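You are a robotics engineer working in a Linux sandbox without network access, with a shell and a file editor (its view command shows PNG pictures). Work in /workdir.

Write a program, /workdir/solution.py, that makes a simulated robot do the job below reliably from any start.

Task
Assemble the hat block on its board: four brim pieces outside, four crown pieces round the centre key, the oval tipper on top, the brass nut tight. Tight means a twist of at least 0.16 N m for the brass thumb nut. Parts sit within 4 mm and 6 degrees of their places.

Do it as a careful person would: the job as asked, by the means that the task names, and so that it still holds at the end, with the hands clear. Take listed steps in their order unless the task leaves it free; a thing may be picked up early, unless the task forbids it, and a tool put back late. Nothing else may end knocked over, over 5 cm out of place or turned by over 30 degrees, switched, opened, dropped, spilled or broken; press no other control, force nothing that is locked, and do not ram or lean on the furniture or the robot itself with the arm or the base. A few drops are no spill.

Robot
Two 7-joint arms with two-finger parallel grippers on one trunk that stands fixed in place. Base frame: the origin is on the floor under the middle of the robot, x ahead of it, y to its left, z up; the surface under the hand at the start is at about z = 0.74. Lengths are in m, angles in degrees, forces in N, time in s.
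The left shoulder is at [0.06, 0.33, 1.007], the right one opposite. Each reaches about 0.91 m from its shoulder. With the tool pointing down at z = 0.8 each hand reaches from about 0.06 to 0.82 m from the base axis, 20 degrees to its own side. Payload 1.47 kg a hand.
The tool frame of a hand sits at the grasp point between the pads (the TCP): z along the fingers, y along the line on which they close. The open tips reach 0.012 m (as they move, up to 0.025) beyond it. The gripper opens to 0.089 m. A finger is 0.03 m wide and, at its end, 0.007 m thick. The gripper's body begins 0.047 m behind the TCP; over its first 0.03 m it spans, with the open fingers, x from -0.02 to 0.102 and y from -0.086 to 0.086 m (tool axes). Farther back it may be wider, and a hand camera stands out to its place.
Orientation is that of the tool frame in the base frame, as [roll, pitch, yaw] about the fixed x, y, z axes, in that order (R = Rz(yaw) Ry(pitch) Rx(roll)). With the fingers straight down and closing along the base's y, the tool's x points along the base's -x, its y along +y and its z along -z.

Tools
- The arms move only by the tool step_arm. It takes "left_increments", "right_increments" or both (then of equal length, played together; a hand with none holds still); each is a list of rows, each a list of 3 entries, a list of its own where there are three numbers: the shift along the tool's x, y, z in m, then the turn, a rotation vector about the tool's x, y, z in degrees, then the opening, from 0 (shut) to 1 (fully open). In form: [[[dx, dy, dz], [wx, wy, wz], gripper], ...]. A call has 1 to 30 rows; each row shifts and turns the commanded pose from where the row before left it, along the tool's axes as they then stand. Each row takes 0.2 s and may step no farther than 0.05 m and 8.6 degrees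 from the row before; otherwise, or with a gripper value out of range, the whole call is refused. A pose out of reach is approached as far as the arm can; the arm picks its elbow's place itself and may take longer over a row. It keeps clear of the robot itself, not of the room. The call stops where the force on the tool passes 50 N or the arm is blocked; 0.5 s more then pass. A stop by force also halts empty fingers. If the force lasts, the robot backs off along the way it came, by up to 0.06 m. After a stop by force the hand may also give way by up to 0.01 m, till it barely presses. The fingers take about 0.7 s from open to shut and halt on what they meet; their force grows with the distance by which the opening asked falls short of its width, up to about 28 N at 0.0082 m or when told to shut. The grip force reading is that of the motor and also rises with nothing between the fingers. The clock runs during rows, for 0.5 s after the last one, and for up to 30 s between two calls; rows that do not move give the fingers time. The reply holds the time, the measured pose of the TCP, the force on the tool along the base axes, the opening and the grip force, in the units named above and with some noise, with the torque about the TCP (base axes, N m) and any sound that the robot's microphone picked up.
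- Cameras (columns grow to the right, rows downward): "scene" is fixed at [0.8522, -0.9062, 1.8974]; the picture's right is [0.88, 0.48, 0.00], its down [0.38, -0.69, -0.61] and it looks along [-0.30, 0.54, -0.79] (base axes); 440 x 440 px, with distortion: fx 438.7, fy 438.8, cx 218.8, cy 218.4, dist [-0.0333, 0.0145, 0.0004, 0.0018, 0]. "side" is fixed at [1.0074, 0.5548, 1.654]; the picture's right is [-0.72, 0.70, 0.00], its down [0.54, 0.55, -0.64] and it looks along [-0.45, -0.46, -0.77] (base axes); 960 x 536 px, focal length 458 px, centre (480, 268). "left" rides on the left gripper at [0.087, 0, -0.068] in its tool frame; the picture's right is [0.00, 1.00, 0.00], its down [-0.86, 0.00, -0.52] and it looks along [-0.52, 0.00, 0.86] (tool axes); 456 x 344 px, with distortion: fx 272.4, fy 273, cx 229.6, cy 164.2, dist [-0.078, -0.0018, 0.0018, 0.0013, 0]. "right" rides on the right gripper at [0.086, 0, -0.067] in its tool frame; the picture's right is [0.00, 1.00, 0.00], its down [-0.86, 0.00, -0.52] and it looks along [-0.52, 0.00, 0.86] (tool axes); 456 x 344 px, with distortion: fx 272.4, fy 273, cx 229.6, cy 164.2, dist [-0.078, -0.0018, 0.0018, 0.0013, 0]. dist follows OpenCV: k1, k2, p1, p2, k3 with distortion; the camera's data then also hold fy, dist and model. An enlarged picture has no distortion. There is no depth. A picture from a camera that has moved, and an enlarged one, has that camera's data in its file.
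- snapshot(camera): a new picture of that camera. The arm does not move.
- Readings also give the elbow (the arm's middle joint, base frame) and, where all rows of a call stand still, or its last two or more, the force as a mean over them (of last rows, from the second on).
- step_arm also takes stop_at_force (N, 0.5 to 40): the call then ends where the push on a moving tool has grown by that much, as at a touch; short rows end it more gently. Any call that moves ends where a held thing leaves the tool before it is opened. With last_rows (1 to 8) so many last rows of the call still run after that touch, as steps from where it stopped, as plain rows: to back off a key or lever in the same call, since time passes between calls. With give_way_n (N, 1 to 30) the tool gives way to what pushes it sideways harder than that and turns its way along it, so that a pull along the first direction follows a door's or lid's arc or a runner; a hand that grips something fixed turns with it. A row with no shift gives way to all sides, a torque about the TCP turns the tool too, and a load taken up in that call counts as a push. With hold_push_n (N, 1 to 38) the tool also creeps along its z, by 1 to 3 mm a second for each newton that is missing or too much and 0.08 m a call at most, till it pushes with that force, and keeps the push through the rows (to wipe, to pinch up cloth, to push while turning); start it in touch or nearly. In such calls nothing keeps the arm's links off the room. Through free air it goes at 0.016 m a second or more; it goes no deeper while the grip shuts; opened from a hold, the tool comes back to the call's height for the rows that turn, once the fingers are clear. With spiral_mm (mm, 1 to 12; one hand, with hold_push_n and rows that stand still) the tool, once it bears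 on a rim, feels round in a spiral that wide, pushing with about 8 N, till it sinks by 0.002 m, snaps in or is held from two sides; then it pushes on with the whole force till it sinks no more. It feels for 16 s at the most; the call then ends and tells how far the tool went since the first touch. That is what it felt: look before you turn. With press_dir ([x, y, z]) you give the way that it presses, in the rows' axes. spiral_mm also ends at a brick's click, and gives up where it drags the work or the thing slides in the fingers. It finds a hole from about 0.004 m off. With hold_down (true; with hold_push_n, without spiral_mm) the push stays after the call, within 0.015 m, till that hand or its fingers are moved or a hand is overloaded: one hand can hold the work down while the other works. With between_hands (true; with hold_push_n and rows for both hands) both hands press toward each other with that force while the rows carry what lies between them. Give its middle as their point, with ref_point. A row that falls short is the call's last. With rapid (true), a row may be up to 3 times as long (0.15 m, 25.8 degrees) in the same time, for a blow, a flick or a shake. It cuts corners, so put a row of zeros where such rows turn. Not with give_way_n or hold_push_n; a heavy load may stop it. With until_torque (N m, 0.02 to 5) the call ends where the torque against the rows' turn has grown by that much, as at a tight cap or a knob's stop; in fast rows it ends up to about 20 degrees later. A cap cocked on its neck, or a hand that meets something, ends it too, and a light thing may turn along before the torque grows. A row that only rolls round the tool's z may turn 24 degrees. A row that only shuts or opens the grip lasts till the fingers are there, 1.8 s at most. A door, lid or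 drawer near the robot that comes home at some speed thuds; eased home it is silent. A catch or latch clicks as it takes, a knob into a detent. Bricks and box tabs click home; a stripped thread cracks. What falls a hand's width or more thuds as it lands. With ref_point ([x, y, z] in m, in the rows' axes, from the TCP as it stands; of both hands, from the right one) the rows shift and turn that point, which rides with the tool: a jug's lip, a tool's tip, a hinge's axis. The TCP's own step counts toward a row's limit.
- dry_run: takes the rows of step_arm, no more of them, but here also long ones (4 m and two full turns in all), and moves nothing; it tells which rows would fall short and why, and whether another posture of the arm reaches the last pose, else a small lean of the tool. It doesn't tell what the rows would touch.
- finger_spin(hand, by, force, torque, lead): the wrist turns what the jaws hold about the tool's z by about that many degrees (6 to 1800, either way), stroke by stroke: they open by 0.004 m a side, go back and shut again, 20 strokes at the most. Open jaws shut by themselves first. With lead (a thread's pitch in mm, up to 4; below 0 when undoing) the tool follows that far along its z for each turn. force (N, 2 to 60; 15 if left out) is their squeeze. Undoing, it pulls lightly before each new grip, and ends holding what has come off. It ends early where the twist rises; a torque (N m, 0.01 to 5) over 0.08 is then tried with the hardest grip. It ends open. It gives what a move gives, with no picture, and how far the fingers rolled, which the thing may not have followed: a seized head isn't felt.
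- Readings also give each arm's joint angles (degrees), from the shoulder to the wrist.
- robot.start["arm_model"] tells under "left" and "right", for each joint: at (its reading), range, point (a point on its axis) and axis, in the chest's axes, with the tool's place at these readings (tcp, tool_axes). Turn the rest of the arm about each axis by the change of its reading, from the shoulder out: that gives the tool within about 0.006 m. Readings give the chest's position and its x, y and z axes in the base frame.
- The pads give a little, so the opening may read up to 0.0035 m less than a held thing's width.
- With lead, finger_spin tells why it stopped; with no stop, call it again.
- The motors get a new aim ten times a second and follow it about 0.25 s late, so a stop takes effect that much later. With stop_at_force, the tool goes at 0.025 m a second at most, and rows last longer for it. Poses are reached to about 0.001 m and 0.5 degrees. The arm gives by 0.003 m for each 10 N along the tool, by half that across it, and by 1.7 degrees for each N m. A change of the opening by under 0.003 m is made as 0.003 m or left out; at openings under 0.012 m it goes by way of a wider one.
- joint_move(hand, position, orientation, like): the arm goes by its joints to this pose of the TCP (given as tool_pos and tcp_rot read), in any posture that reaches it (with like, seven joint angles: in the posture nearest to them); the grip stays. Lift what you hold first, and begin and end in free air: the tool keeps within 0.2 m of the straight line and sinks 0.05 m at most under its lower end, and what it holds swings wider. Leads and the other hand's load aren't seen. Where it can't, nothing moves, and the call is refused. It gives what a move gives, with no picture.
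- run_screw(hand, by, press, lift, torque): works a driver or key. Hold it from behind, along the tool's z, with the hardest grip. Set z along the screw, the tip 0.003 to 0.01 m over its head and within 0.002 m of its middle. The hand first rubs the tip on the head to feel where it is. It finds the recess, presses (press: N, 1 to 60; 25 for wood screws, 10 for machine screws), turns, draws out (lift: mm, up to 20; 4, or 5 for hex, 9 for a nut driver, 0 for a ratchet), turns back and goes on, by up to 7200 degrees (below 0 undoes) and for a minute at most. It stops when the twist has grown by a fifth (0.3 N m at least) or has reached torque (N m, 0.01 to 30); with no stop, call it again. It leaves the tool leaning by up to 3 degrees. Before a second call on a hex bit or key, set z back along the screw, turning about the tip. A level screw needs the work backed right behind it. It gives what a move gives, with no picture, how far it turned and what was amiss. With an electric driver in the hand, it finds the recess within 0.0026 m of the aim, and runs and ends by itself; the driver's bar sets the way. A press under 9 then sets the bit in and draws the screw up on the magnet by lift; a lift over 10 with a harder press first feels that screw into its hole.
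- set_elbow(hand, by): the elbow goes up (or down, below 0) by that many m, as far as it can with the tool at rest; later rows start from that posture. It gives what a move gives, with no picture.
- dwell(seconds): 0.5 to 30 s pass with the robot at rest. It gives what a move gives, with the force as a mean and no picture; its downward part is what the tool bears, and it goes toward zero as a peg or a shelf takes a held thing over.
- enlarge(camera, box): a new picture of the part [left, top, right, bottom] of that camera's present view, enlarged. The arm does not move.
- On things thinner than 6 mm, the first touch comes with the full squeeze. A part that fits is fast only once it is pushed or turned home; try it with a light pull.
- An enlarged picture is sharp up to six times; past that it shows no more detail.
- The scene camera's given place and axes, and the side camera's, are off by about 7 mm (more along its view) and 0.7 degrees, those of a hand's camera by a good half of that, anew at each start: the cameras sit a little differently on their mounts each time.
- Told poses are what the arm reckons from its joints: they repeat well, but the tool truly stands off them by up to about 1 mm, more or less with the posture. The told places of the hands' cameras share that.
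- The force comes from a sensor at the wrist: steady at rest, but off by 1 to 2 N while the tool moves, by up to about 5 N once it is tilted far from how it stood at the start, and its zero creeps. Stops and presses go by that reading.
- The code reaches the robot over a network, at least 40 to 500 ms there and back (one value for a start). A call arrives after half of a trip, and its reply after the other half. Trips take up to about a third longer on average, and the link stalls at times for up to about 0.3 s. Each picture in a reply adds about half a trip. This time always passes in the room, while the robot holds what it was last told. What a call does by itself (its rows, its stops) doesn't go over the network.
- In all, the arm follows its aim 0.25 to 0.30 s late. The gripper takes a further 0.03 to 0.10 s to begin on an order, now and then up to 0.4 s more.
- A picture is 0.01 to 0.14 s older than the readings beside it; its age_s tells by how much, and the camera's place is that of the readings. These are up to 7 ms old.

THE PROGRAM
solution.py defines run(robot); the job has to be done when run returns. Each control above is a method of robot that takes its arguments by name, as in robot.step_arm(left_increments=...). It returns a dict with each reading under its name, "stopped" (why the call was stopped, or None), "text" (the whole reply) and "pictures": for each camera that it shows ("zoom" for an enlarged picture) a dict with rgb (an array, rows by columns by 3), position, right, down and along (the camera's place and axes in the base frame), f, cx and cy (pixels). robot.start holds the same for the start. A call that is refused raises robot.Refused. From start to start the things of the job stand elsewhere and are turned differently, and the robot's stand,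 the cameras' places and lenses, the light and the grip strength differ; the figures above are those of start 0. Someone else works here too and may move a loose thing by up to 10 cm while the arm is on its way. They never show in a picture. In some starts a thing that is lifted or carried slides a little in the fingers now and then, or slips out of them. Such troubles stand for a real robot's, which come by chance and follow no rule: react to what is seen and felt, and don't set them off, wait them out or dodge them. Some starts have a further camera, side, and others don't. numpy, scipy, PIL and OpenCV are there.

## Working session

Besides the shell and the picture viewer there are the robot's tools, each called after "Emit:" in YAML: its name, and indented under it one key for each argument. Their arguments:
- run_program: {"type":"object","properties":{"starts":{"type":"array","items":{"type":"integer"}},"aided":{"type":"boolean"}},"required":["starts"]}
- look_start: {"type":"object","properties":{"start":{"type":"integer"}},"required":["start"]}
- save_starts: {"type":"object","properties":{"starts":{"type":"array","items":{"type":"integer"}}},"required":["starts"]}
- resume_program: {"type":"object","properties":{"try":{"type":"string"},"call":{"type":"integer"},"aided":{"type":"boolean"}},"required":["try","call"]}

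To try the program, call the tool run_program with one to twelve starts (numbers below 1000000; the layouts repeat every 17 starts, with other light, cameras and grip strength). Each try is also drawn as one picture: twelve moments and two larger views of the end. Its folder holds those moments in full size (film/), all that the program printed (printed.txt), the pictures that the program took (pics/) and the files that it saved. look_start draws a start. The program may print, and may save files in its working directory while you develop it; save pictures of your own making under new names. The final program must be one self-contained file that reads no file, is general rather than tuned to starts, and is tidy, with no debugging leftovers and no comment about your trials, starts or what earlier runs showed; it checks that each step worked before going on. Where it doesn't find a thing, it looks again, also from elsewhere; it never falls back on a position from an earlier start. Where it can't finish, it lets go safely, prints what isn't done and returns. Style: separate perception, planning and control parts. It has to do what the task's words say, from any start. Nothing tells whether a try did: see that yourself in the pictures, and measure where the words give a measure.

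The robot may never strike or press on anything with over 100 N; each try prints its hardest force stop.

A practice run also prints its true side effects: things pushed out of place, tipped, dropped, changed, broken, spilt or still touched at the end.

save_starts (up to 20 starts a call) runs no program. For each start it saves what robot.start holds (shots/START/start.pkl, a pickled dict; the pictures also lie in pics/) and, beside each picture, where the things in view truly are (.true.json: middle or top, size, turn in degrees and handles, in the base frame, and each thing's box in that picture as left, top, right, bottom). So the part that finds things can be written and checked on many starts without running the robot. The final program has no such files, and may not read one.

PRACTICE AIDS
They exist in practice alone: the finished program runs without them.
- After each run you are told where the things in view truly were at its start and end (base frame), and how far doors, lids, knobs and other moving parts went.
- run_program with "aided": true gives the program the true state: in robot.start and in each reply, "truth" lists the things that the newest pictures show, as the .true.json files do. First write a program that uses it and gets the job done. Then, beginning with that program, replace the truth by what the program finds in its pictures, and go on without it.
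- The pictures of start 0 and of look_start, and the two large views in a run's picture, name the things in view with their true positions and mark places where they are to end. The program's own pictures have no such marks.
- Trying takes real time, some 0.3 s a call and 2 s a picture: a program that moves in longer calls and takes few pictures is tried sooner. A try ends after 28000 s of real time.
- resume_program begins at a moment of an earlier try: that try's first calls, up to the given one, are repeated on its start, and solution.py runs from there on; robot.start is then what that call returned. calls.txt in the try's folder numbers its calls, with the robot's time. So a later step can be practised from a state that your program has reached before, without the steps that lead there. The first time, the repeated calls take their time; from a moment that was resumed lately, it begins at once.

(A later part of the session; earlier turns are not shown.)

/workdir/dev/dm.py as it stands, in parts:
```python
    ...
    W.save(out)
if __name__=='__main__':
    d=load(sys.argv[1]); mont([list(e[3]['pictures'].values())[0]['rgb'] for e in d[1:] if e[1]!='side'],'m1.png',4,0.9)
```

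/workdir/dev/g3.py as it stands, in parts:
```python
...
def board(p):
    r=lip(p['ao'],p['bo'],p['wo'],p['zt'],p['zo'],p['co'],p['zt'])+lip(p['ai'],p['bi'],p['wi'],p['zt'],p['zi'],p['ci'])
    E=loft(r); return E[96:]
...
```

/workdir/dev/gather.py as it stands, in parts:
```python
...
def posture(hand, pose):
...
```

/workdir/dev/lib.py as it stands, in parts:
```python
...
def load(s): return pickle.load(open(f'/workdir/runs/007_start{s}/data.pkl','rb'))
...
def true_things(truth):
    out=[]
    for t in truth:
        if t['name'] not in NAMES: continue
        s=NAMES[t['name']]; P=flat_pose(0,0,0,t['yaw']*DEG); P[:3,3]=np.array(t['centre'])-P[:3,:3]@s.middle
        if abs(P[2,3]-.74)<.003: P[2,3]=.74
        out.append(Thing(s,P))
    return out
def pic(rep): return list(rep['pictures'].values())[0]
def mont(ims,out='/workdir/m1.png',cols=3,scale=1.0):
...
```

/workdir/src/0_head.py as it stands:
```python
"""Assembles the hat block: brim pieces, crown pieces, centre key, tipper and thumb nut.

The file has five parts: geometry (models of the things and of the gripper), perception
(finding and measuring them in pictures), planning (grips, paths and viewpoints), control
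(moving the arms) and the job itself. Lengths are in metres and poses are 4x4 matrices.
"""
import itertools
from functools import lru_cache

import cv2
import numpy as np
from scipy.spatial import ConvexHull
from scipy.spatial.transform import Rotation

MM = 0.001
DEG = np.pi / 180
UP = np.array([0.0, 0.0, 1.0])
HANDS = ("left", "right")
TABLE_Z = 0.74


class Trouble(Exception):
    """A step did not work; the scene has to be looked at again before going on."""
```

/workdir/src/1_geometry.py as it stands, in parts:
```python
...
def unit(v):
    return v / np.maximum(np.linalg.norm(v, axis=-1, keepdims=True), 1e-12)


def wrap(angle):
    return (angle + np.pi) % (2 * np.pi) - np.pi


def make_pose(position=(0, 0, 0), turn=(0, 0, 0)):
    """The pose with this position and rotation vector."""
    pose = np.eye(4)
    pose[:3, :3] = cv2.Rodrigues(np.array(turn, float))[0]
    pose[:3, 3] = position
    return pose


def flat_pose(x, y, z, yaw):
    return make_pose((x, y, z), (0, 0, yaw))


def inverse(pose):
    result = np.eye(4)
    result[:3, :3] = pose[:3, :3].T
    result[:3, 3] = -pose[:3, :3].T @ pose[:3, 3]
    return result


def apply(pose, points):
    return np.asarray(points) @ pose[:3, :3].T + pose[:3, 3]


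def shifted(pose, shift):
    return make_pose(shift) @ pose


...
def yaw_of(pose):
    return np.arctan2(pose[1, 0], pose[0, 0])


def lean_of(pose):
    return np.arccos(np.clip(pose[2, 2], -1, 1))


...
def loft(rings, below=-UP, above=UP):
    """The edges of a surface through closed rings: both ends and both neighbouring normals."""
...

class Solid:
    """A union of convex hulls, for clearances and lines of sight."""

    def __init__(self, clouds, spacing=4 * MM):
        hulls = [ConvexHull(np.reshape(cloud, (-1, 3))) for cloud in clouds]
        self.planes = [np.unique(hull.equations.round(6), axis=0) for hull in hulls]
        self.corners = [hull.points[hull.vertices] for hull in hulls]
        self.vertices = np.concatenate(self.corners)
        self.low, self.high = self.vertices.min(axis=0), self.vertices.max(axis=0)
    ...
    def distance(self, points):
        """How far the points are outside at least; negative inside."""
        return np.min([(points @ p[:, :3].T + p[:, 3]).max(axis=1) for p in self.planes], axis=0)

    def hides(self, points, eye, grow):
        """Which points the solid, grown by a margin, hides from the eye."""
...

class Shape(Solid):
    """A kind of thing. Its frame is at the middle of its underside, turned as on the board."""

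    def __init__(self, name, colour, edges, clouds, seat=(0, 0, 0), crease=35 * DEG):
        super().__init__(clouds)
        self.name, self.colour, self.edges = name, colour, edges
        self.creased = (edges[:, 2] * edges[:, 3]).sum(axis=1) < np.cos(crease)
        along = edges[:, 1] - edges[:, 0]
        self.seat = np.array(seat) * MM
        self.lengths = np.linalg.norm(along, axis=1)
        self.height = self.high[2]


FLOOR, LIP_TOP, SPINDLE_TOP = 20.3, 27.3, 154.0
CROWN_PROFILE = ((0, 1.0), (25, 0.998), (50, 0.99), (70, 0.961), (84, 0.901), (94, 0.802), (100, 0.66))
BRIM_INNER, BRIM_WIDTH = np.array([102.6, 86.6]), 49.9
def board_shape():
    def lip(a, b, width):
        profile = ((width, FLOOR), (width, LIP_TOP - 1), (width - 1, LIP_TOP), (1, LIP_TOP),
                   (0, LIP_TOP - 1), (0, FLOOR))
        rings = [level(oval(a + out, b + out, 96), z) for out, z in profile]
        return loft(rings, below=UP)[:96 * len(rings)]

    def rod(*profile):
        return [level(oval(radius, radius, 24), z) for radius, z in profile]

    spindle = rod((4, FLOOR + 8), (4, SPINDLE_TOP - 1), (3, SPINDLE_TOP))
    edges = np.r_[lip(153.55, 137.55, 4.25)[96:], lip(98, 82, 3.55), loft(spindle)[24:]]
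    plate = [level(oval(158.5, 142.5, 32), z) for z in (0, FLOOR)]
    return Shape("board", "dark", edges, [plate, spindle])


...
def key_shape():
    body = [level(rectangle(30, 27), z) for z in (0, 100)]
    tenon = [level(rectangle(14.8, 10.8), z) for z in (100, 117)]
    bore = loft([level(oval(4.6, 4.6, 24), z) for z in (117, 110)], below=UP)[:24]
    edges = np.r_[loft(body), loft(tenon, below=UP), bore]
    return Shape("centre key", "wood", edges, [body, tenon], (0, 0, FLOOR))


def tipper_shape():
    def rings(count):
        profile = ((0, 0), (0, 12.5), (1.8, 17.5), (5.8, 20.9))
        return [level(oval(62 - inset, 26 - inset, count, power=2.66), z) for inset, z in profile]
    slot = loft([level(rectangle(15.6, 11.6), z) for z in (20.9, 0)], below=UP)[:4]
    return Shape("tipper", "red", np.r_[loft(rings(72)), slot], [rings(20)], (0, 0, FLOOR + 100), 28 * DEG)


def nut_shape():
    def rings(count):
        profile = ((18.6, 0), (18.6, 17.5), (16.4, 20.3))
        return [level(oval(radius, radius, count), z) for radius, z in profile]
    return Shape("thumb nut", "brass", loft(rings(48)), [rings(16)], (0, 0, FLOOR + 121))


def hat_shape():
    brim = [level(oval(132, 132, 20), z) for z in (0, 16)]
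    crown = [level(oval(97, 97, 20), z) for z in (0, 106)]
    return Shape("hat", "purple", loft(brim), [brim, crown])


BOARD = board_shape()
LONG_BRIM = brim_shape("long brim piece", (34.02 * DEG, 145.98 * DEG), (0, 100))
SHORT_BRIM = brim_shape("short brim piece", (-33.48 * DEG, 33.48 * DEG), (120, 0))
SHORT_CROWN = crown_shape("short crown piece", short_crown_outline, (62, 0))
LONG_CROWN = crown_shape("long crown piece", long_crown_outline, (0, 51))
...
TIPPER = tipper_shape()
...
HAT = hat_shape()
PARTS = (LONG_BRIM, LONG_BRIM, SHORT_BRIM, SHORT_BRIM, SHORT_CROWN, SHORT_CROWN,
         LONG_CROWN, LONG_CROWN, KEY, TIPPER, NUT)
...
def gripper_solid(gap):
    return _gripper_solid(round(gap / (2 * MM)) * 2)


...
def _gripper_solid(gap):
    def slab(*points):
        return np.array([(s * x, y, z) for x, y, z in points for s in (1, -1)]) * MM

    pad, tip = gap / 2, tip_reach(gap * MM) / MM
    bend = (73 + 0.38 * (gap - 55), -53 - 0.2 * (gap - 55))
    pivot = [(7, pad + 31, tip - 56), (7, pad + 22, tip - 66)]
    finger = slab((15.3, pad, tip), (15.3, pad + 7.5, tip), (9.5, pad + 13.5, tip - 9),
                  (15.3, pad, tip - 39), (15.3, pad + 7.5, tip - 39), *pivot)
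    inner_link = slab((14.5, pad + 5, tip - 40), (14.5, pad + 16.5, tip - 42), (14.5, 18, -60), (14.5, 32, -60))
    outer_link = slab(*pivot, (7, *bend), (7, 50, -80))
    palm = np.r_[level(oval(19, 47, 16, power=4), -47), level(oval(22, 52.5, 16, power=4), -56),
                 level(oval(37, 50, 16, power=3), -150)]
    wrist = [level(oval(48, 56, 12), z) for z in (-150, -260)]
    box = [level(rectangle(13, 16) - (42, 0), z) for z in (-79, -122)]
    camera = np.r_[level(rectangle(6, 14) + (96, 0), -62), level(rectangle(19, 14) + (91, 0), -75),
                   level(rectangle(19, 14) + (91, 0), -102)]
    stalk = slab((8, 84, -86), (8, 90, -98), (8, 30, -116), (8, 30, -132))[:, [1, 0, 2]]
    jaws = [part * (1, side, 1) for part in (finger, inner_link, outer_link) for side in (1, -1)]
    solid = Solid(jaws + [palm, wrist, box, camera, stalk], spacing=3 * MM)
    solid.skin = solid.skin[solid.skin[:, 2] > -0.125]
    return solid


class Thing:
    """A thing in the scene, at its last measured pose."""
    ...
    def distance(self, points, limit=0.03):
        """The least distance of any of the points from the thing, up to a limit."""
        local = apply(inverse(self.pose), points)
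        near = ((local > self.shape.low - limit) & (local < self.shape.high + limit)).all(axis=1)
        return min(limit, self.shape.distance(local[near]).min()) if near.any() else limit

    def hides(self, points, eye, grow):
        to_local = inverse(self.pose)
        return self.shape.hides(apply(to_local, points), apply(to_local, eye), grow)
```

View /workdir/m1.png

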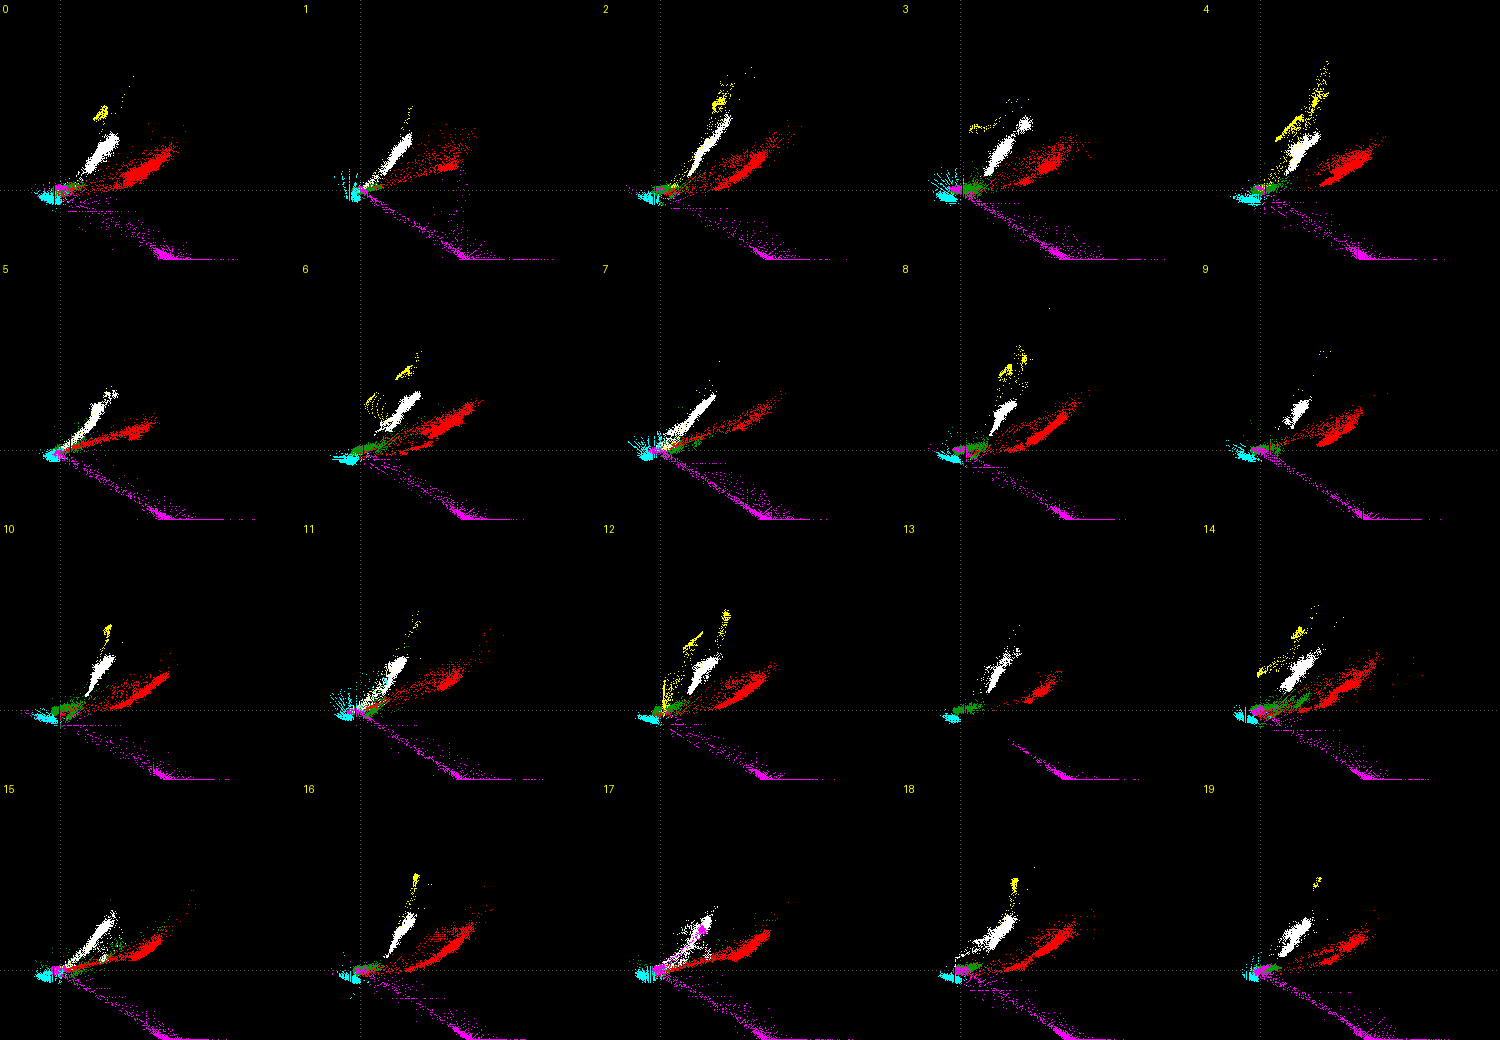

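```bash
cd /workdir && python3 - <<'EOF'
import re
s=open('src/1_geometry.py').read()
old=s[s.index('class Shape(Solid):'):s.index('FLOOR, LIP_TOP')]
new='''class Shape(Solid):
    """A kind of thing. Its frame is at the middle of its underside, turned as on the board."""

    def __init__(self, name, colour, edges, clouds, seat=(0, 0, 0), period=360, crease=35):
        super().__init__(clouds)
        self.name, self.colour = name, colour
        self.seat, self.period = np.array(seat) * MM, period * DEG
        self.edges = split_edges(edges, 6 * MM)
        start, end, first, second = self.edges.transpose(1, 0, 2)
        self.creased = (first * second).sum(axis=1) < np.cos(crease * DEG)
        self.convex = (np.cross(first, second) * (end - start)).sum(axis=1) < 1e-9
        self.height = self.high[2]


'''
s=s.replace(old,new)
s=s.replace('''class Solid:''','''def split_edges(edges, longest):
    counts = np.ceil(np.linalg.norm(edges[:, 1] - edges[:, 0], axis=1) / longest).astype(int)
    result = np.repeat(edges, counts, axis=0)
    step = (result[:, 1] - result[:, 0]) / np.repeat(counts, counts)[:, None]
    result[:, 0] += step * np.concatenate([np.arange(count) for count in counts])[:, None]
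    result[:, 1] = result[:, 0] + step
    return result


class Solid:''')
s=s.replace('''    return Shape("board", "dark", edges, [plate, spindle])''','''    return Shape("board", "dark", edges, [plate, spindle], period=180)''')
s=s.replace('''[body, tenon], (0, 0, FLOOR))''','''[body, tenon], (0, 0, FLOOR), 180)''')
s=s.replace('''(0, 0, FLOOR + 100), 28 * DEG)''','''(0, 0, FLOOR + 100), 180, 28)''')
s=s.replace('''(0, 0, FLOOR + 121))''','''(0, 0, FLOOR + 121), 10)''')
s=s.replace('''loft(brim), [brim, crown])''','''loft(brim), [brim, crown], period=10)''')
s=s.replace('''    solid.skin = solid.skin[solid.skin[:, 2] > -0.125]
''','''    solid.skin = solid.skin[solid.skin[:, 2] > -0.125]
    solid.in_view = solid.corners[:len(jaws) + 1]
''')
open('src/1_geometry.py','w').write(s)
EOF
cat > src/2_perception.py <<'EOF'


# ======================================================================================
# Perception
# ======================================================================================

class Camera:
    """What has been learnt about a camera: how it sits on its mount, and the table's tint in it."""

    def __init__(self):
        self.offset = np.eye(4)
        self.tint = None


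class View:
    """A picture and the place that it was taken from."""

    def __init__(self, camera, picture, gripper=None):
        axes = np.array([picture["right"], picture["down"], picture["along"]]).T
        self.camera, self.rgb, self.gripper = camera, picture["rgb"], gripper
        self.told = make_pose(picture["position"], Rotation.from_matrix(axes).as_rotvec())
        self.offset = np.eye(4)
        self.focal = np.array([picture["f"], picture.get("fy", picture["f"])])
        self.centre = np.array([picture["cx"], picture["cy"]])
        self.lens = np.array(picture.get("dist", np.zeros(5)))
        self.size = np.array(self.rgb.shape[1::-1])
        self.tone = cv2.GaussianBlur(np.sqrt(self.rgb.astype(np.float32) + 12), (0, 0), 0.8)

    @property
    def pose(self):
        return self.told @ self.camera.offset @ self.offset

    def project(self, points):
        local = apply(inverse(self.pose), points)
        flat = np.clip(local[:, :2] / np.maximum(local[:, 2:], 1e-4), -1.4, 1.4)
        x, y = flat.T
        k1, k2, p1, p2 = self.lens[:4]
        square = x * x + y * y
        skew = np.c_[2 * p1 * x * y + p2 * (square + 2 * x * x), p1 * (square + 2 * y * y) + 2 * p2 * x * y]
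        return (flat * (1 + k1 * square + k2 * square ** 2)[:, None] + skew) * self.focal + self.centre

    def cover(self, clouds):
        """The mask of the pixels that convex clouds of points cover."""
        mask = np.zeros(self.rgb.shape[:2], np.uint8)
        for cloud in clouds:
            cv2.fillConvexPoly(mask, cv2.convexHull(self.project(cloud).round().astype(np.int32)), 1)
        return mask

    def read(self, image, pixels):
        column, row = np.clip(pixels.round().astype(int), 0, self.size - 1).T
        return image[row, column]

    @cached_property
    def clear(self):
        """The mask of the pixels away from the picture's border and from the fingers."""
        mask = np.ones(self.rgb.shape[:2], np.uint8)
        if self.gripper:
            fingers = self.cover(apply(self.gripper.pose, cloud) for cloud in self.gripper.shape.in_view)
            margin = int(self.focal[0] * 0.025)
            mask -= cv2.dilate(fingers, cv2.getStructuringElement(cv2.MORPH_ELLIPSE, (2 * margin + 1,) * 2))
        mask[:4], mask[-4:], mask[:, :4], mask[:, -4:] = 0, 0, 0, 0
        return mask > 0

    @cached_property
    def tints(self):
        """Redness, yellowness and brightness of each pixel, on logarithmic scales."""
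        red, green, blue = np.log(cv2.GaussianBlur(self.rgb.astype(np.float32), (0, 0), 1.1) + 4).transpose(2, 0, 1)
        return np.dstack([red - green, green - blue, green])

    @cached_property
    def colours(self):
        """A mask for each kind of surface, judged against the table's own tint."""
        red, yellow, light = (self.tints - self.camera.tint).transpose(2, 0, 1)
        lit = light > -2.0
        golden = lit & (yellow > 0.11) & (yellow > 0.85 * red)
        masks = {"red": lit & (red > 0.17) & (yellow > -0.1) & (yellow <= 0.85 * red),
                 "wood": golden & (red > 0.05), "brass": golden,
                 "purple": (red > 0.2) & (yellow < -0.22)}
        plain = ~np.any(list(masks.values()), axis=0)
        masks["dark"] = plain & (cv2.GaussianBlur(red + yellow + 0.15 * light, (0, 0), 2) < -0.095)
        masks["table"] = plain & ~masks["dark"]
        return masks


def table_tint(views):
    """The usual tint of the bright, nearly grey pixels where these views show the table."""
    spots = np.mgrid[0.25:0.85:0.005, -0.55:0.55:0.005, TABLE_Z:TABLE_Z + 1].reshape(3, -1).T
    tints = []
    for view in views:
        pixels = view.project(spots)
        tints.append(view.read(view.tints, pixels[view.read(view.clear, pixels)]))
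    tints = np.concatenate(tints)
    grey = tints[np.linalg.norm(tints[:, :2] - np.median(tints[:, :2], axis=0), axis=1) < 0.12]
    return np.median(grey[grey[:, 2] >= np.percentile(grey[:, 2], 35)], axis=0)


class Contour:
    """Points on the edges that a thing should show in a view, and the picture's edges near them."""

    STEP = 0.5

    def __init__(self, view, thing, others, reach, spacing=5):
        self.view, self.thing = view, thing
        points, tangents = self._sample(spacing)
        pixels = view.project(points)
        shown = np.flatnonzero(view.read(view.clear, pixels))
        shown = shown[~self._hidden(points[shown], others)]
        self.points, self.pixels = points[shown], pixels[shown]
        slopes = np.stack([view.project(self.points + 1e-5 * axis) - self.pixels for axis in np.eye(3)], 2) / 1e-5
        self.along = unit(np.einsum("nij,nj->ni", slopes, tangents[shown]))
        self.across = self.along[:, ::-1] * (1, -1)
        self.gradient = np.einsum("ni,nij->nj", self.across, slopes)
        self.scale = np.linalg.norm(self.gradient, axis=1)
        self.reach = np.maximum(2.0, reach * self.scale)
        span = int(min(self.reach.max(initial=2), 90)) + 1
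        self.offsets = np.arange(-span, span + self.STEP, self.STEP)
        self.strength = self._profiles() if len(shown) else np.zeros((0, len(self.offsets)))

    def _sample(self, spacing):
        shape, pose = self.thing.shape, self.thing.pose
        start, end, first, second = shape.edges.transpose(1, 0, 2)
        sight = unit(apply(inverse(pose), self.view.pose[:3, 3]) - start)
        facing = np.c_[(first * sight).sum(axis=1), (second * sight).sum(axis=1)]
        front = facing > 0
        outline = shape.convex & (front[:, 0] != front[:, 1])
        chosen = outline | (shape.creased & (facing > 0.08).all(axis=1))
        start, end = apply(pose, start[chosen]), apply(pose, end[chosen])
        lengths = np.minimum(np.linalg.norm(self.view.project(end) - self.view.project(start), axis=1), 100)
        run = np.r_[0, np.cumsum(lengths)]
        marks = np.arange(spacing / 2, run[-1], spacing)
        index = np.searchsorted(run, marks) - 1
        tangents = (end - start)[index]
        return start[index] + tangents * ((marks - run[index]) / lengths[index])[:, None], tangents

    def _hidden(self, points, others):
        eye = self.view.pose[:3, 3]
        hidden = self.thing.hides(points, eye, -1.0 * MM)
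        for other in others:
            if other is self.thing:
                continue
            hidden |= other.hides(points, eye, 0.2 * MM)
            if other.shape is BOARD:
                local = apply(inverse(other.pose), points) / MM
                hidden |= (local[:, 2] < LIP_TOP + 2) & (np.hypot(local[:, 0] / 158, local[:, 1] / 142) < 1)
        return hidden

    def _profiles(self):
        """The contrast across the edge at each offset from where the model has it."""
        steps = np.r_[self.offsets[0] - self.STEP, self.offsets, self.offsets[-1] + self.STEP]
        lines = self.pixels[:, None] + steps[:, None] * self.across[:, None]
        tones = sum(cv2.remap(self.view.tone, (lines + side * self.along[:, None]).astype(np.float32), None,
                              cv2.INTER_LINEAR, borderMode=cv2.BORDER_REPLICATE) for side in (-2, 0, 2)) / 3
        return np.linalg.norm(tones[:, 2:] - tones[:, :-2], axis=2)

    def matches(self):
        """For each point the offset of the likeliest edge in pixels, and how clear that edge is."""
        before, here, after = self.strength[:, :-2], self.strength[:, 1:-1], self.strength[:, 2:]
        nearness = np.exp(-2 * (self.offsets[1:-1] / self.reach[:, None]) ** 2)
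        peaks = (here >= before) & (here > after) & (here > 0.12) & (nearness > 0.1)
        best = (peaks * np.minimum(here, 1) ** 0.7 * nearness).argmax(axis=1)
        pick = np.arange(len(best)), best
        bend = np.minimum(before[pick] - 2 * here[pick] + after[pick], -1e-9)
        offsets = self.offsets[1:-1][best] + peaks[pick] * self.STEP * (before[pick] - after[pick]) / (2 * bend)
        return offsets, peaks[pick] * np.minimum(here[pick] / 0.4, 1)

    def support(self):
        """For each point, how well a clear edge lies right on it."""
        offsets, clarity = self.matches()
        return clarity * np.exp(-0.5 * (offsets / np.maximum(0.7, 0.5 * MM * self.scale)) ** 2)

    def rates(self, frame):
        """How fast the points cross their edges as the thing shifts and turns in a frame's axes."""
        moments = np.cross(self.points - frame[:3, 3], self.gradient)
        return np.c_[self.gradient @ frame[:3, :3], moments @ frame[:3, :3]]


class Freedom:
    """Lets a fit move things together; spread is what is expected of each shift (mm) and turn (degrees)."""

    def __init__(self, members, frame, spread):
        self.members, self.frame = members, frame
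        self.spread = np.maximum(spread, 1e-4) * np.repeat([MM, DEG], 3)
        self.moved = np.zeros(6)

    def rates(self, contour):
        return contour.rates(self.frame) if contour.thing in self.members else None

    def move(self, step):
        change = self.frame @ make_pose(step[:3], step[3:]) @ inverse(self.frame)
        for thing in self.members:
            thing.pose = change @ thing.pose
        self.frame = shifted(self.frame, self.frame[:3, :3] @ step[:3])


class CameraFreedom(Freedom):
    """Lets a fit move a camera on its mount, or the camera of a single view."""

    def __init__(self, owner, spread):
        super().__init__([owner], None, spread)

    def rates(self, contour):
        view = contour.view
        return -contour.rates(view.pose) if self.members[0] in (view, view.camera) else None

    def move(self, step):
        self.members[0].offset = self.members[0].offset @ make_pose(step[:3], step[3:])


def sliding(things, shift=20, turn=15):
    """The freedom of things that stand on a level surface and move as one."""
    return Freedom(things, make_pose(things[0].middle), (shift, shift, 0, 0, 0, turn))


def contours_of(views, things, others, reach, spacing=5):
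    contours = [Contour(view, thing, others, reach, spacing) for view in views for thing in things
                if in_sight(view, thing)]
    return [contour for contour in contours if len(contour.points)]


def in_sight(view, thing):
    pixels = view.project(apply(thing.pose, thing.shape.vertices))
    return (pixels.max(axis=0) > 0).all() and (pixels.min(axis=0) < view.size).all()


def sweep(views, things, others, freedom, axes, spans, counts):
    """Tries a grid of moves along some of a freedom's axes and makes the one that meets most edges."""
    ticks = [np.linspace(-span, span, count) for span, count in zip(spans, counts)]
    moves = np.stack(np.meshgrid(*ticks), -1).reshape(-1, len(axes))
    levers = np.where(np.array(axes) < 3, 1, max(thing.shape.radius for thing in things))
    reach = np.linalg.norm(spans * levers)
    blur = (np.array(spans) * levers / (np.array(counts) - 1)).max()
    scores = np.zeros(len(moves))
    for contour in contours_of(views, things, others, reach, spacing=9):
        width = max(blur * np.median(contour.scale) / contour.STEP, 0.5)
        strength = gaussian_filter1d(np.tanh(contour.strength / 0.7), width, axis=1)
        shifts = freedom.rates(contour)[:, axes] @ moves.T
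        index = np.clip((shifts - contour.offsets[0]) / contour.STEP + 0.5, 0, len(contour.offsets) - 1)
        scores += np.take_along_axis(strength, index.astype(int), axis=1).sum(axis=0)
    step = np.zeros(6)
    step[list(axes)] = moves[np.argmax(scores - 1e-6 * np.abs(moves).sum(axis=1))]
    freedom.move(step)


def fit(views, things, others, freedoms, reaches):
    """Moves things and cameras until the things' edges lie on those in the pictures.

    Edges are looked for within each of the reaches (mm) in turn. Returns the covariance of the moves.
    """
    stiffness = np.concatenate([freedom.spread for freedom in freedoms]) ** -2.0
    system = np.diag(stiffness)
    for reach in reaches:
        contours = contours_of(views, things, others, reach * MM)
        if not contours:
            break
        rates = np.concatenate([
            np.hstack([np.zeros((len(contour.points), 6)) if block is None else block
                       for block in (freedom.rates(contour) for freedom in freedoms)])
            for contour in contours])
        offsets, clarity = np.hstack([contour.matches() for contour in contours])
        width = np.concatenate([contour.reach for contour in contours])
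        moved = np.concatenate([freedom.moved for freedom in freedoms])
        step = np.zeros(len(moved))
        for tolerance in (0.6, 0.5, 0.4, 0.35, 0.3, 0.3):
            misses = (offsets - rates @ step) / (tolerance * width)
            weights = clarity / (1 + misses ** 2) ** 2 / (0.5 * width) ** 2
            system = rates.T @ (rates * weights[:, None]) + np.diag(stiffness)
            step = np.linalg.solve(system, rates.T @ (weights * offsets) - stiffness * moved)
        for freedom, part in zip(freedoms, step.reshape(-1, 6)):
            freedom.move(part)
            freedom.moved += part
    return np.linalg.inv(system)


def agreement(views, thing, others):
    """The share of a thing's edges that the views confirm, and how many points that rests on."""
    supports = [contour.support() for contour in contours_of(views, [thing], others, 1 * MM)]
    supports = np.concatenate(supports + [[]])
    return supports.sum() / max(len(supports), 1), len(supports)


def colour_share(views, thing, others):
    """The share of the thing's place in the views that has its colour."""
    hits = total = 0
    for view in views:
        points = apply(thing.pose, thing.shape.skin[::len(thing.shape.skin) // 300 + 1])
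        points += 2 * MM * unit(thing.middle - points)
        shown = view.read(view.clear, view.project(points))
        for other in others:
            if other is not thing and other.shape is not BOARD and shown.any():
                shown &= ~other.hides(points, view.pose[:3, 3], 0)
        hits += view.read(view.colours[thing.shape.colour], view.project(points[shown])).sum()
        total += shown.sum()
    return hits / max(total, 1)


class TableMap:
    """The table as seen from above, put together from several views."""

    CELL = 3 * MM

    def __init__(self, views, low=(0.08, -0.8), high=(1.1, 0.8)):
        self.views = views
        self.cells = np.mgrid[low[0]:high[0]:self.CELL, low[1]:high[1]:self.CELL].transpose(1, 2, 0)
        self.pixels = {}

    def _seen_at(self, height):
        if height not in self.pixels:
            spots = np.c_[self.cells.reshape(-1, 2), np.full(self.cells.size // 2, TABLE_Z + height)]
            self.pixels[height] = [view.project(spots).astype(np.float32) for view in self.views]
        return self.pixels[height]

    def layer(self, colours, heights, known=()):
        """The share of views that show these colours at all the heights over each cell, and where any looks."""
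        hits = looks = np.zeros(self.cells.size // 2)
        for number, view in enumerate(self.views):
            mask = np.any([view.colours[colour] for colour in colours], axis=0)
            taken = view.cover(apply(thing.pose, cloud) for thing in known for cloud in thing.shape.corners)
            clear = view.clear & (cv2.dilate(taken, np.ones((5, 5), np.uint8)) == 0)
            pixels = [self._seen_at(height)[number] for height in heights]
            seen = np.all([view.read(clear, at) for at in pixels], axis=0)
            hits = hits + (seen & np.all([view.read(mask, at) for at in pixels], axis=0))
            looks = looks + seen
        size = self.cells.shape[:2]
        return (hits / np.maximum(looks, 1)).reshape(size).astype(np.float32), (looks > 0).reshape(size)

    def candidates(self, shape, stance, known=(), most=8):
        """Likely poses, best first, of a shape that rests on the table in this stance."""
        top = apply(stance, shape.vertices)[:, 2].max()
        heights = {BOARD: (0.018,), HAT: (0.012,)}.get(shape, (0.003, round(0.45 * top, 2), round(0.8 * top, 2)))
        colours = ("dark", "red", "wood") if shape is BOARD else (shape.colour,)
        layer, seen = self.layer(colours, heights, known)
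        around = 1 - self.layer(("table",), heights, known)[0] * seen if shape is BOARD else layer
        half = int(np.linalg.norm(apply(stance, shape.vertices)[:, :2], axis=1).max() / self.CELL) + 6
        spots = np.mgrid[-half:half + 1, -half:half + 1].reshape(2, -1).T * self.CELL
        inside = np.all([shape.distance(apply(inverse(stance), np.c_[spots, np.full(len(spots), height)])) < 0
                         for height in heights], axis=0).reshape(2 * half + 1, -1).astype(np.float32)
        rim = cv2.dilate(inside, cv2.getStructuringElement(cv2.MORPH_ELLIPSE, (9, 9))) - inside
        period = shape.period if lean_of(stance) < 0.1 else 2 * np.pi
        found = []
        for yaw in np.arange(0, period - 0.01, 10 * DEG):
            spin = cv2.getRotationMatrix2D((half, half), yaw / DEG, 1)
            body, border = (cv2.warpAffine(mask / mask.sum(), spin, mask.shape) for mask in (inside, rim))
            score = cv2.filter2D(layer, -1, body) - 0.7 * cv2.filter2D(around, -1, border)
            peaks = np.argwhere((score > 0.25) & (score >= cv2.dilate(score, np.ones((15, 15), np.uint8))))
            found += [(score[i, j], *self.cells[i, j], yaw) for i, j in peaks]
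        kept = []
        for score, x, y, yaw in sorted(found, reverse=True):
            alike = (np.hypot(x - a, y - b) < 0.035 and abs(wrap((yaw - c) * 2 * np.pi / period)) * period
                     < 2 * np.pi * 50 * DEG for _, a, b, c in kept)
            if len(kept) < most and not any(alike):
                kept.append((score, x, y, yaw))
        return [(score, flat_pose(x, y, TABLE_Z, yaw) @ stance) for score, x, y, yaw in kept]
EOF
sed -i 's/from functools import lru_cache/from functools import cached_property, lru_cache/; s/^from scipy.spatial import ConvexHull/from scipy.ndimage import gaussian_filter1d\nfrom scipy.spatial import ConvexHull/' src/0_head.py
cat >> dev/lib.py <<'EOF'
def tool_of(rep,h):
    return make_pose(rep[h+'_tool_pos'],Rotation.from_euler('xyz',rep[h+'_tcp_rot'],degrees=True).as_rotvec())
def views_of(s):
    d=load(s); cams={k:Camera() for k in('left','right','scene','side')}; V=[]
    for kind,cam,mv,sn in d[1:]:
        g=Thing(gripper_solid(mv[cam+'_finger_gap']),tool_of(mv,cam)) if cam in HANDS else None
        v=View(cams[cam],pic(sn),g); v.kind=kind; v.name=cam; v.truth=true_things(sn['truth']); V.append(v)
    for k,c in cams.items(): c.tint=table_tint([v for v in V if v.name==k])
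    return V,cams
def classes(v):
    im=np.zeros_like(v.rgb)
    for k,c in dict(table=(60,120,60),dark=(0,0,160),brass=(255,255,0),wood=(255,220,160),red=(255,0,0),purple=(255,0,255)).items(): im[v.colours[k]]=c
    im[~v.clear]=v.rgb[~v.clear]; return im
def overlay(v,things,others=None,sc=2):
    im=cv2.resize(v.rgb,None,fx=sc,fy=sc,interpolation=cv2.INTER_CUBIC)
    for c in contours_of([v],things,things if others is None else others,1*MM):
        for u,s in zip(c.pixels,c.support()):
            cv2.circle(im,tuple(np.round(((u+.5)*sc-.5)*8).astype(int)),7,(0,255,255) if s>.4 else (255,0,0),-1,cv2.LINE_AA,3)
    return im
EOF
cat > dev/t1.py <<'EOF'
exec(open('/workdir/dev/lib.py').read())
ims=[]
for s,k in((0,4),(2,9),(5,10),(10,2),(13,5),(37,12)):
    V,c=views_of(s); ims+=[V[k].rgb,classes(V[k])]; print(s,[x.tint.round(2) for x in c.values()])
mont(ims,cols=4,scale=.85)
EOF
time python3 dev/t1.py
```

```text
0 [array([0.03, 0.15, 4.79], dtype=float32), array([0.02, 0.14, 4.97], dtype=float32), array([0.04, 0.16, 4.93], dtype=float32), array([0.03, 0.14, 5.09], dtype=float32)]
2 [array([0.02, 0.13, 5.01], dtype=float32), array([-0.03,  0.08,  4.98], dtype=float32), array([-0.05,  0.08,  4.99], dtype=float32), array([-0.  ,  0.11,  5.09], dtype=float32)]
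5 [array([-0.02,  0.06,  5.  ], dtype=float32), array([-0.02,  0.06,  5.06], dtype=float32), array([0.01, 0.09, 5.13], dtype=float32), array([-0.01,  0.06,  5.12], dtype=float32)]
10 [array([0.04, 0.15, 4.83], dtype=float32), array([-0.02,  0.1 ,  4.92], dtype=float32), array([-0.03,  0.13,  4.86], dtype=float32), array([-0.01,  0.12,  4.8 ], dtype=float32)]
13 [array([0.03, 0.2 , 4.94], dtype=float32), array([0.04, 0.19, 4.94], dtype=float32), array([0.03, 0.17, 4.98], dtype=float32), array([0.03, 0.19, 4.98], dtype=float32)]
37 [array([0.03, 0.15, 4.93], dtype=float32), array([0.02, 0.14, 5.09], dtype=float32), array([0.05, 0.15, 4.95], dtype=float32), array([0.01, 0.11, 5.06], dtype=float32)]
real	0m3.431s
user	0m2.322s
sys	0m0.369s
```

View /workdir/m1.png

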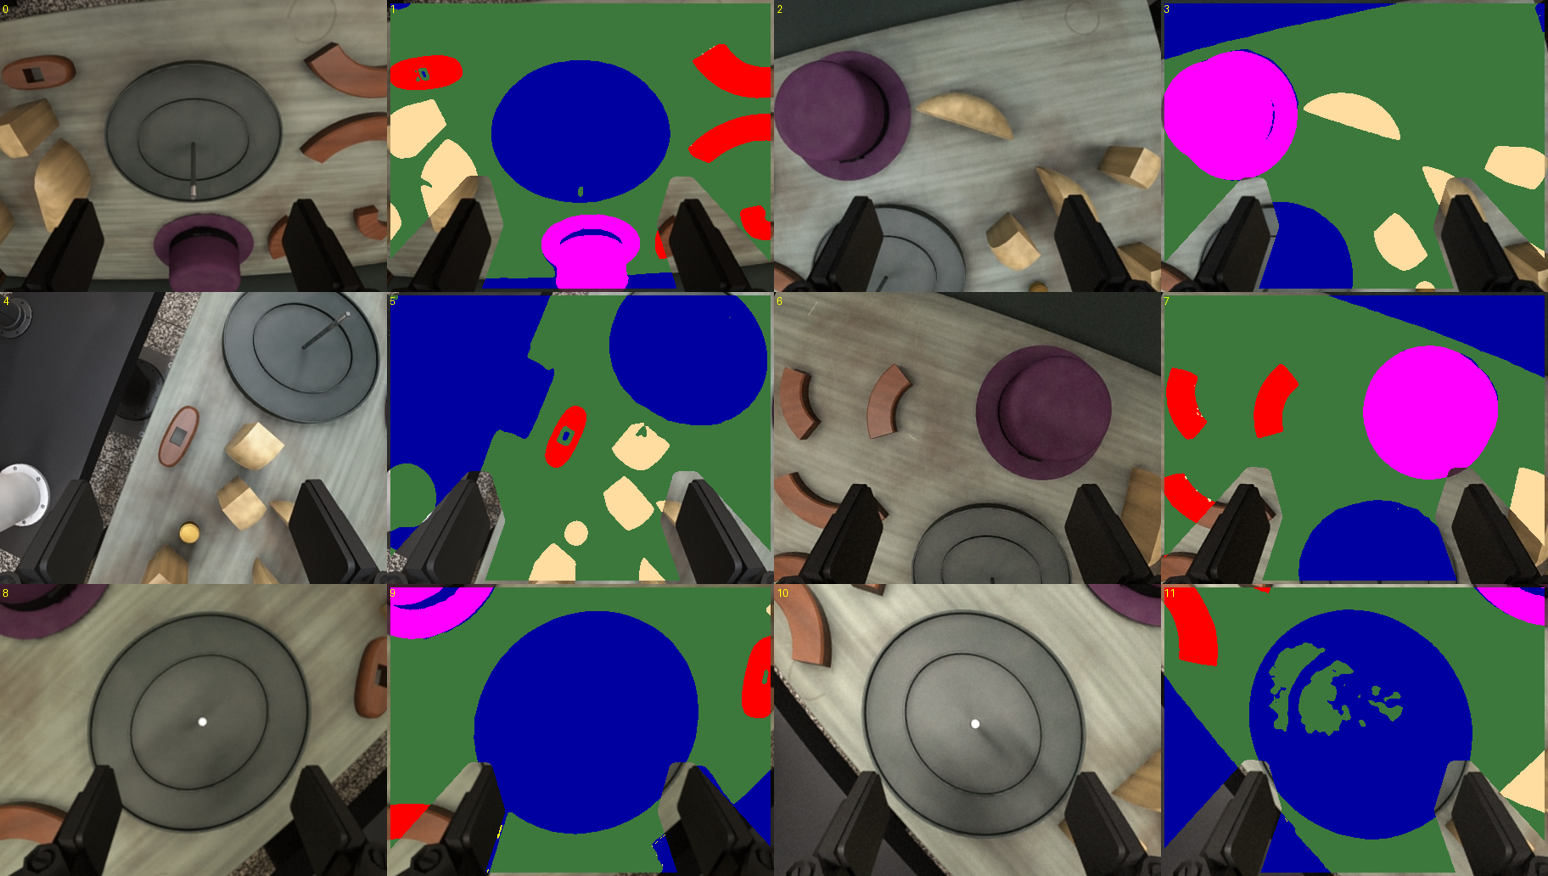

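```bash
cd /workdir && cat >> src/2_perception.py <<'EOF'


def wobbles(views, shift=0.2, turn=0.03):
    """Each view's own small error of place, which comes from the arm's posture."""
    return [CameraFreedom(view, (shift,) * 3 + (turn,) * 3) for view in views]


def overlaps(thing, others):
    points = apply(thing.pose, thing.shape.skin[::5])
    return any(other is not thing and other.distance(points) < -6 * MM for other in others)


def guess_things(views, shapes):
    """Rough poses of upright things from their colours alone."""
    table, found = TableMap(views), []
    for shape in dict.fromkeys(shapes):
        wanted = shapes.count(shape)
        for score, pose in table.candidates(shape, np.eye(4)):
            thing = Thing(shape, pose)
            if wanted and score > 0.5 and not overlaps(thing, found):
                found.append(thing)
                wanted -= 1
    return found


def settle(views, thing, others, span=8 * MM):
    """Fits a thing on a level surface to the views from a pose nearby. Returns how sure that is, 0 to 1."""
    views = [view for view in views if in_sight(view, thing)]
    freedom = sliding([thing], turn=15 if thing.shape.period > 1 else 0)
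    count = 2 * int(span / (1.6 * MM)) + 1
    sweep(views, [thing], others, freedom, (0, 1, 5), (span, span, 10 * DEG), (count, count, 11))
    fit(views, [thing], others, [freedom], (2.5, 1.5, 1))
    share, points = agreement(views, thing, others)
    return share * min(1, points / 12) * min(1, colour_share(views, thing, others) / 0.8)


def find_things(views, shapes, known=(), stances=lambda shape: [np.eye(4)]):
    """Looks on the table for things of these shapes, other than the known ones."""
    table, trials = TableMap(views), []
    for shape in dict.fromkeys(shapes):
        for stance in stances(shape):
            for score, pose in table.candidates(shape, stance, known, most=12 if shape is SHORT_CROWN else 6):
                thing = Thing(shape, pose)
                if score > 0.4 and not overlaps(thing, known):
                    trials.append((score * (1 if shape is HAT else settle(views, thing, known)), thing))
    found, wanted = [], list(shapes)
    for sureness, thing in sorted(trials, key=lambda trial: -trial[0]):
        if DEBUG: print(thing.shape.name, round(sureness, 2), thing.pose[:2, 3].round(3), round(yaw_of(thing.pose) / DEG))
        if sureness > 0.25 and thing.shape in wanted and not overlaps(thing, found):
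            found.append(thing)
            wanted.remove(thing.shape)
    return found


def calibrate(views, things, reaches):
    """Finds how the cameras sit on their mounts from several views of the same things."""
    sharp = [thing for thing in things if thing.shape is not HAT]
    mounts = [CameraFreedom(camera, (5, 5, 6, 0.5, 0.5, 0.5)) for camera in {view.camera for view in views}]
    height = Freedom(things, np.eye(4), (0, 0, TABLE_SPREAD, 0, 0, 0))
    return fit(views, sharp, things, mounts + [height] + [sliding([thing]) for thing in sharp] + wobbles(views), reaches)
DEBUG=False
TABLE_SPREAD=3
EOF
cat > dev/t2.py <<'EOF'
exec(open('/workdir/dev/lib.py').read())
def err(t,truth):
    c=[x for x in truth if x.shape is t.shape]
    if not c: return '?'
    x=min(c,key=lambda x:np.linalg.norm(x.middle-t.middle)); k=2*np.pi/t.shape.period
    return '%s(%.1f,%.1f,%.1f,%.1f)'%(t.shape.name[:7].replace(' ',''),*((t.middle-x.middle)*1e3),wrap((yaw_of(t.pose)-yaw_of(x.pose))*k)/k/DEG)
def off(c): return np.r_[c.offset[:3,3]*1e3,Rotation.from_matrix(c.offset[:3,:3]).as_rotvec()*1e3].round(1)
if __name__=='__main__':
  for s in map(int,sys.argv[1:]):
    V,c=views_of(s); H=[v for v in V if v.name in HANDS]; S=[v for v in H if v.kind=='survey']; t0=time.time()
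    th=guess_things(S,[BOARD,LONG_BRIM,LONG_BRIM,LONG_CROWN,LONG_CROWN,SHORT_BRIM,SHORT_BRIM,TIPPER]); t1=time.time()
    print(s,'guess',' '.join(err(t,V[0].truth) for t in th))
    calibrate(H,[t for t in th if t.shape is not BOARD],(12,9,6,4,3,2)); t2=time.time()
    print('  cal',off(c['left']),off(c['right']),th[1].pose[2,3].round(4))
    th=find_things(S,[BOARD,HAT,*PARTS]); t3=time.time()
    C=calibrate(H,th,(3,2,1.5,1)); t4=time.time()
    print('  cal',off(c['left']),off(c['right']),th[1].pose[2,3].round(4),(np.sqrt(np.diag(C))[:15]*1e3).round(2))
    print('  ',len(th),' '.join(err(t,V[0].truth)+'%.2f'%agreement(H,t,th)[0] for t in th))
    print('  t',np.diff([t0,t1,t2,t3,t4]).round(1))
    mont([overlay(H[k],th) for k in(4,5,9,10)],cols=2,scale=.85)
EOF
export OMP_NUM_THREADS=1 OPENBLAS_NUM_THREADS=1; time python3 dev/t2.py 0 1
```

```text
0 guess board(2.0,-0.0,0.0,10.0) longbr(-0.5,-5.0,0.0,1.0) longbr(-1.6,8.3,0.0,5.0) longcr(3.4,2.2,0.0,-5.0) longcr(-10.4,-2.8,0.0,3.0) shortb(-7.7,1.5,0.0,-3.0) shortb(-5.0,5.1,0.0,-3.0) tipper(-159.0,-520.0,0.0,80.0)
  cal [ 0.8 -4.   5.6  7.9  3.3 -2.8] [  0.3  -0.8 -11.4  10.1  -0.1  -0.3] 0.7398
  cal [ 1.  -3.5  6.   8.9  3.1 -2.8] [  0.2  -0.5 -11.2  10.3   0.3  -0.5] 0.7394 [0.28 0.33 0.46 0.71 0.61 0.5  0.28 0.35 0.46 0.76 0.6  0.48 0.   0.
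 0.47]
   12 ?0.24 longbr(-0.5,1.2,-0.6,-0.2)0.80 centre(-0.3,1.1,-0.6,0.1)0.89 shortb(-0.3,1.7,-0.6,-0.0)0.75 shortb(-0.5,1.8,-0.6,-0.1)0.72 longbr(-0.4,1.3,-0.6,-0.1)0.74 longcr(-0.5,1.1,-0.6,0.7)0.90 longcr(0.5,0.9,-0.6,-0.1)0.90 shortc(0.3,0.9,-0.6,0.7)0.79 shortc(0.1,1.5,-0.6,0.4)0.87 thumbn(-0.5,0.7,-0.6,-0.2)0.62 board(-0.2,1.2,-0.6,0.2)0.57
  t [3.8 0.6 6.8 1.2]
1 guess board(2.0,-14.0,0.0,37.0) longbr(4.6,9.7,0.0,4.0) longbr(-1.5,-2.0,0.0,-3.0) longcr(-4.0,-4.3,0.0,-6.0) longcr(23.6,9.2,0.0,-17.0) shortb(2.7,3.3,0.0,-4.0) shortb(6.5,6.7,0.0,-2.0) tipper(-223.0,-464.0,0.0,1.0)
  cal [ 4.6  1.6  1.8 -3.8  2.3 -1.1] [ 3.4 -1.1 11.7 -3.9 -2.9 -2.1] 0.74
  cal [ 3.6  1.4  2.8 -4.9  4.  -0.8] [ 2.9 -0.8 11.8 -3.6 -1.7 -3.4] 0.7398 [0.24 0.32 0.46 0.69 0.53 0.49 0.23 0.31 0.45 0.71 0.53 0.45 0.   0.
 0.46]
   12 ?0.23 longbr(2.4,-0.8,-0.2,0.0)0.84 shortb(3.0,-1.5,-0.2,0.5)0.79 longbr(2.5,-1.3,-0.2,0.0)0.79 shortb(2.6,-0.8,-0.2,0.2)0.78 shortc(0.8,0.1,-0.2,0.0)0.87 shortc(1.1,-0.1,-0.2,-0.2)0.89 thumbn(1.1,-0.5,-0.2,4.3)0.64 longcr(1.3,-1.4,-0.2,0.2)0.93 longcr(0.9,-0.4,-0.2,-0.6)0.88 centre(0.3,-0.5,-0.2,0.2)0.80 board(1.5,-0.7,-0.2,-0.1)0.61
  t [3.7 0.6 6.5 1.2]
real	0m28.386s
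user	0m26.890s
sys	0m0.797s
```

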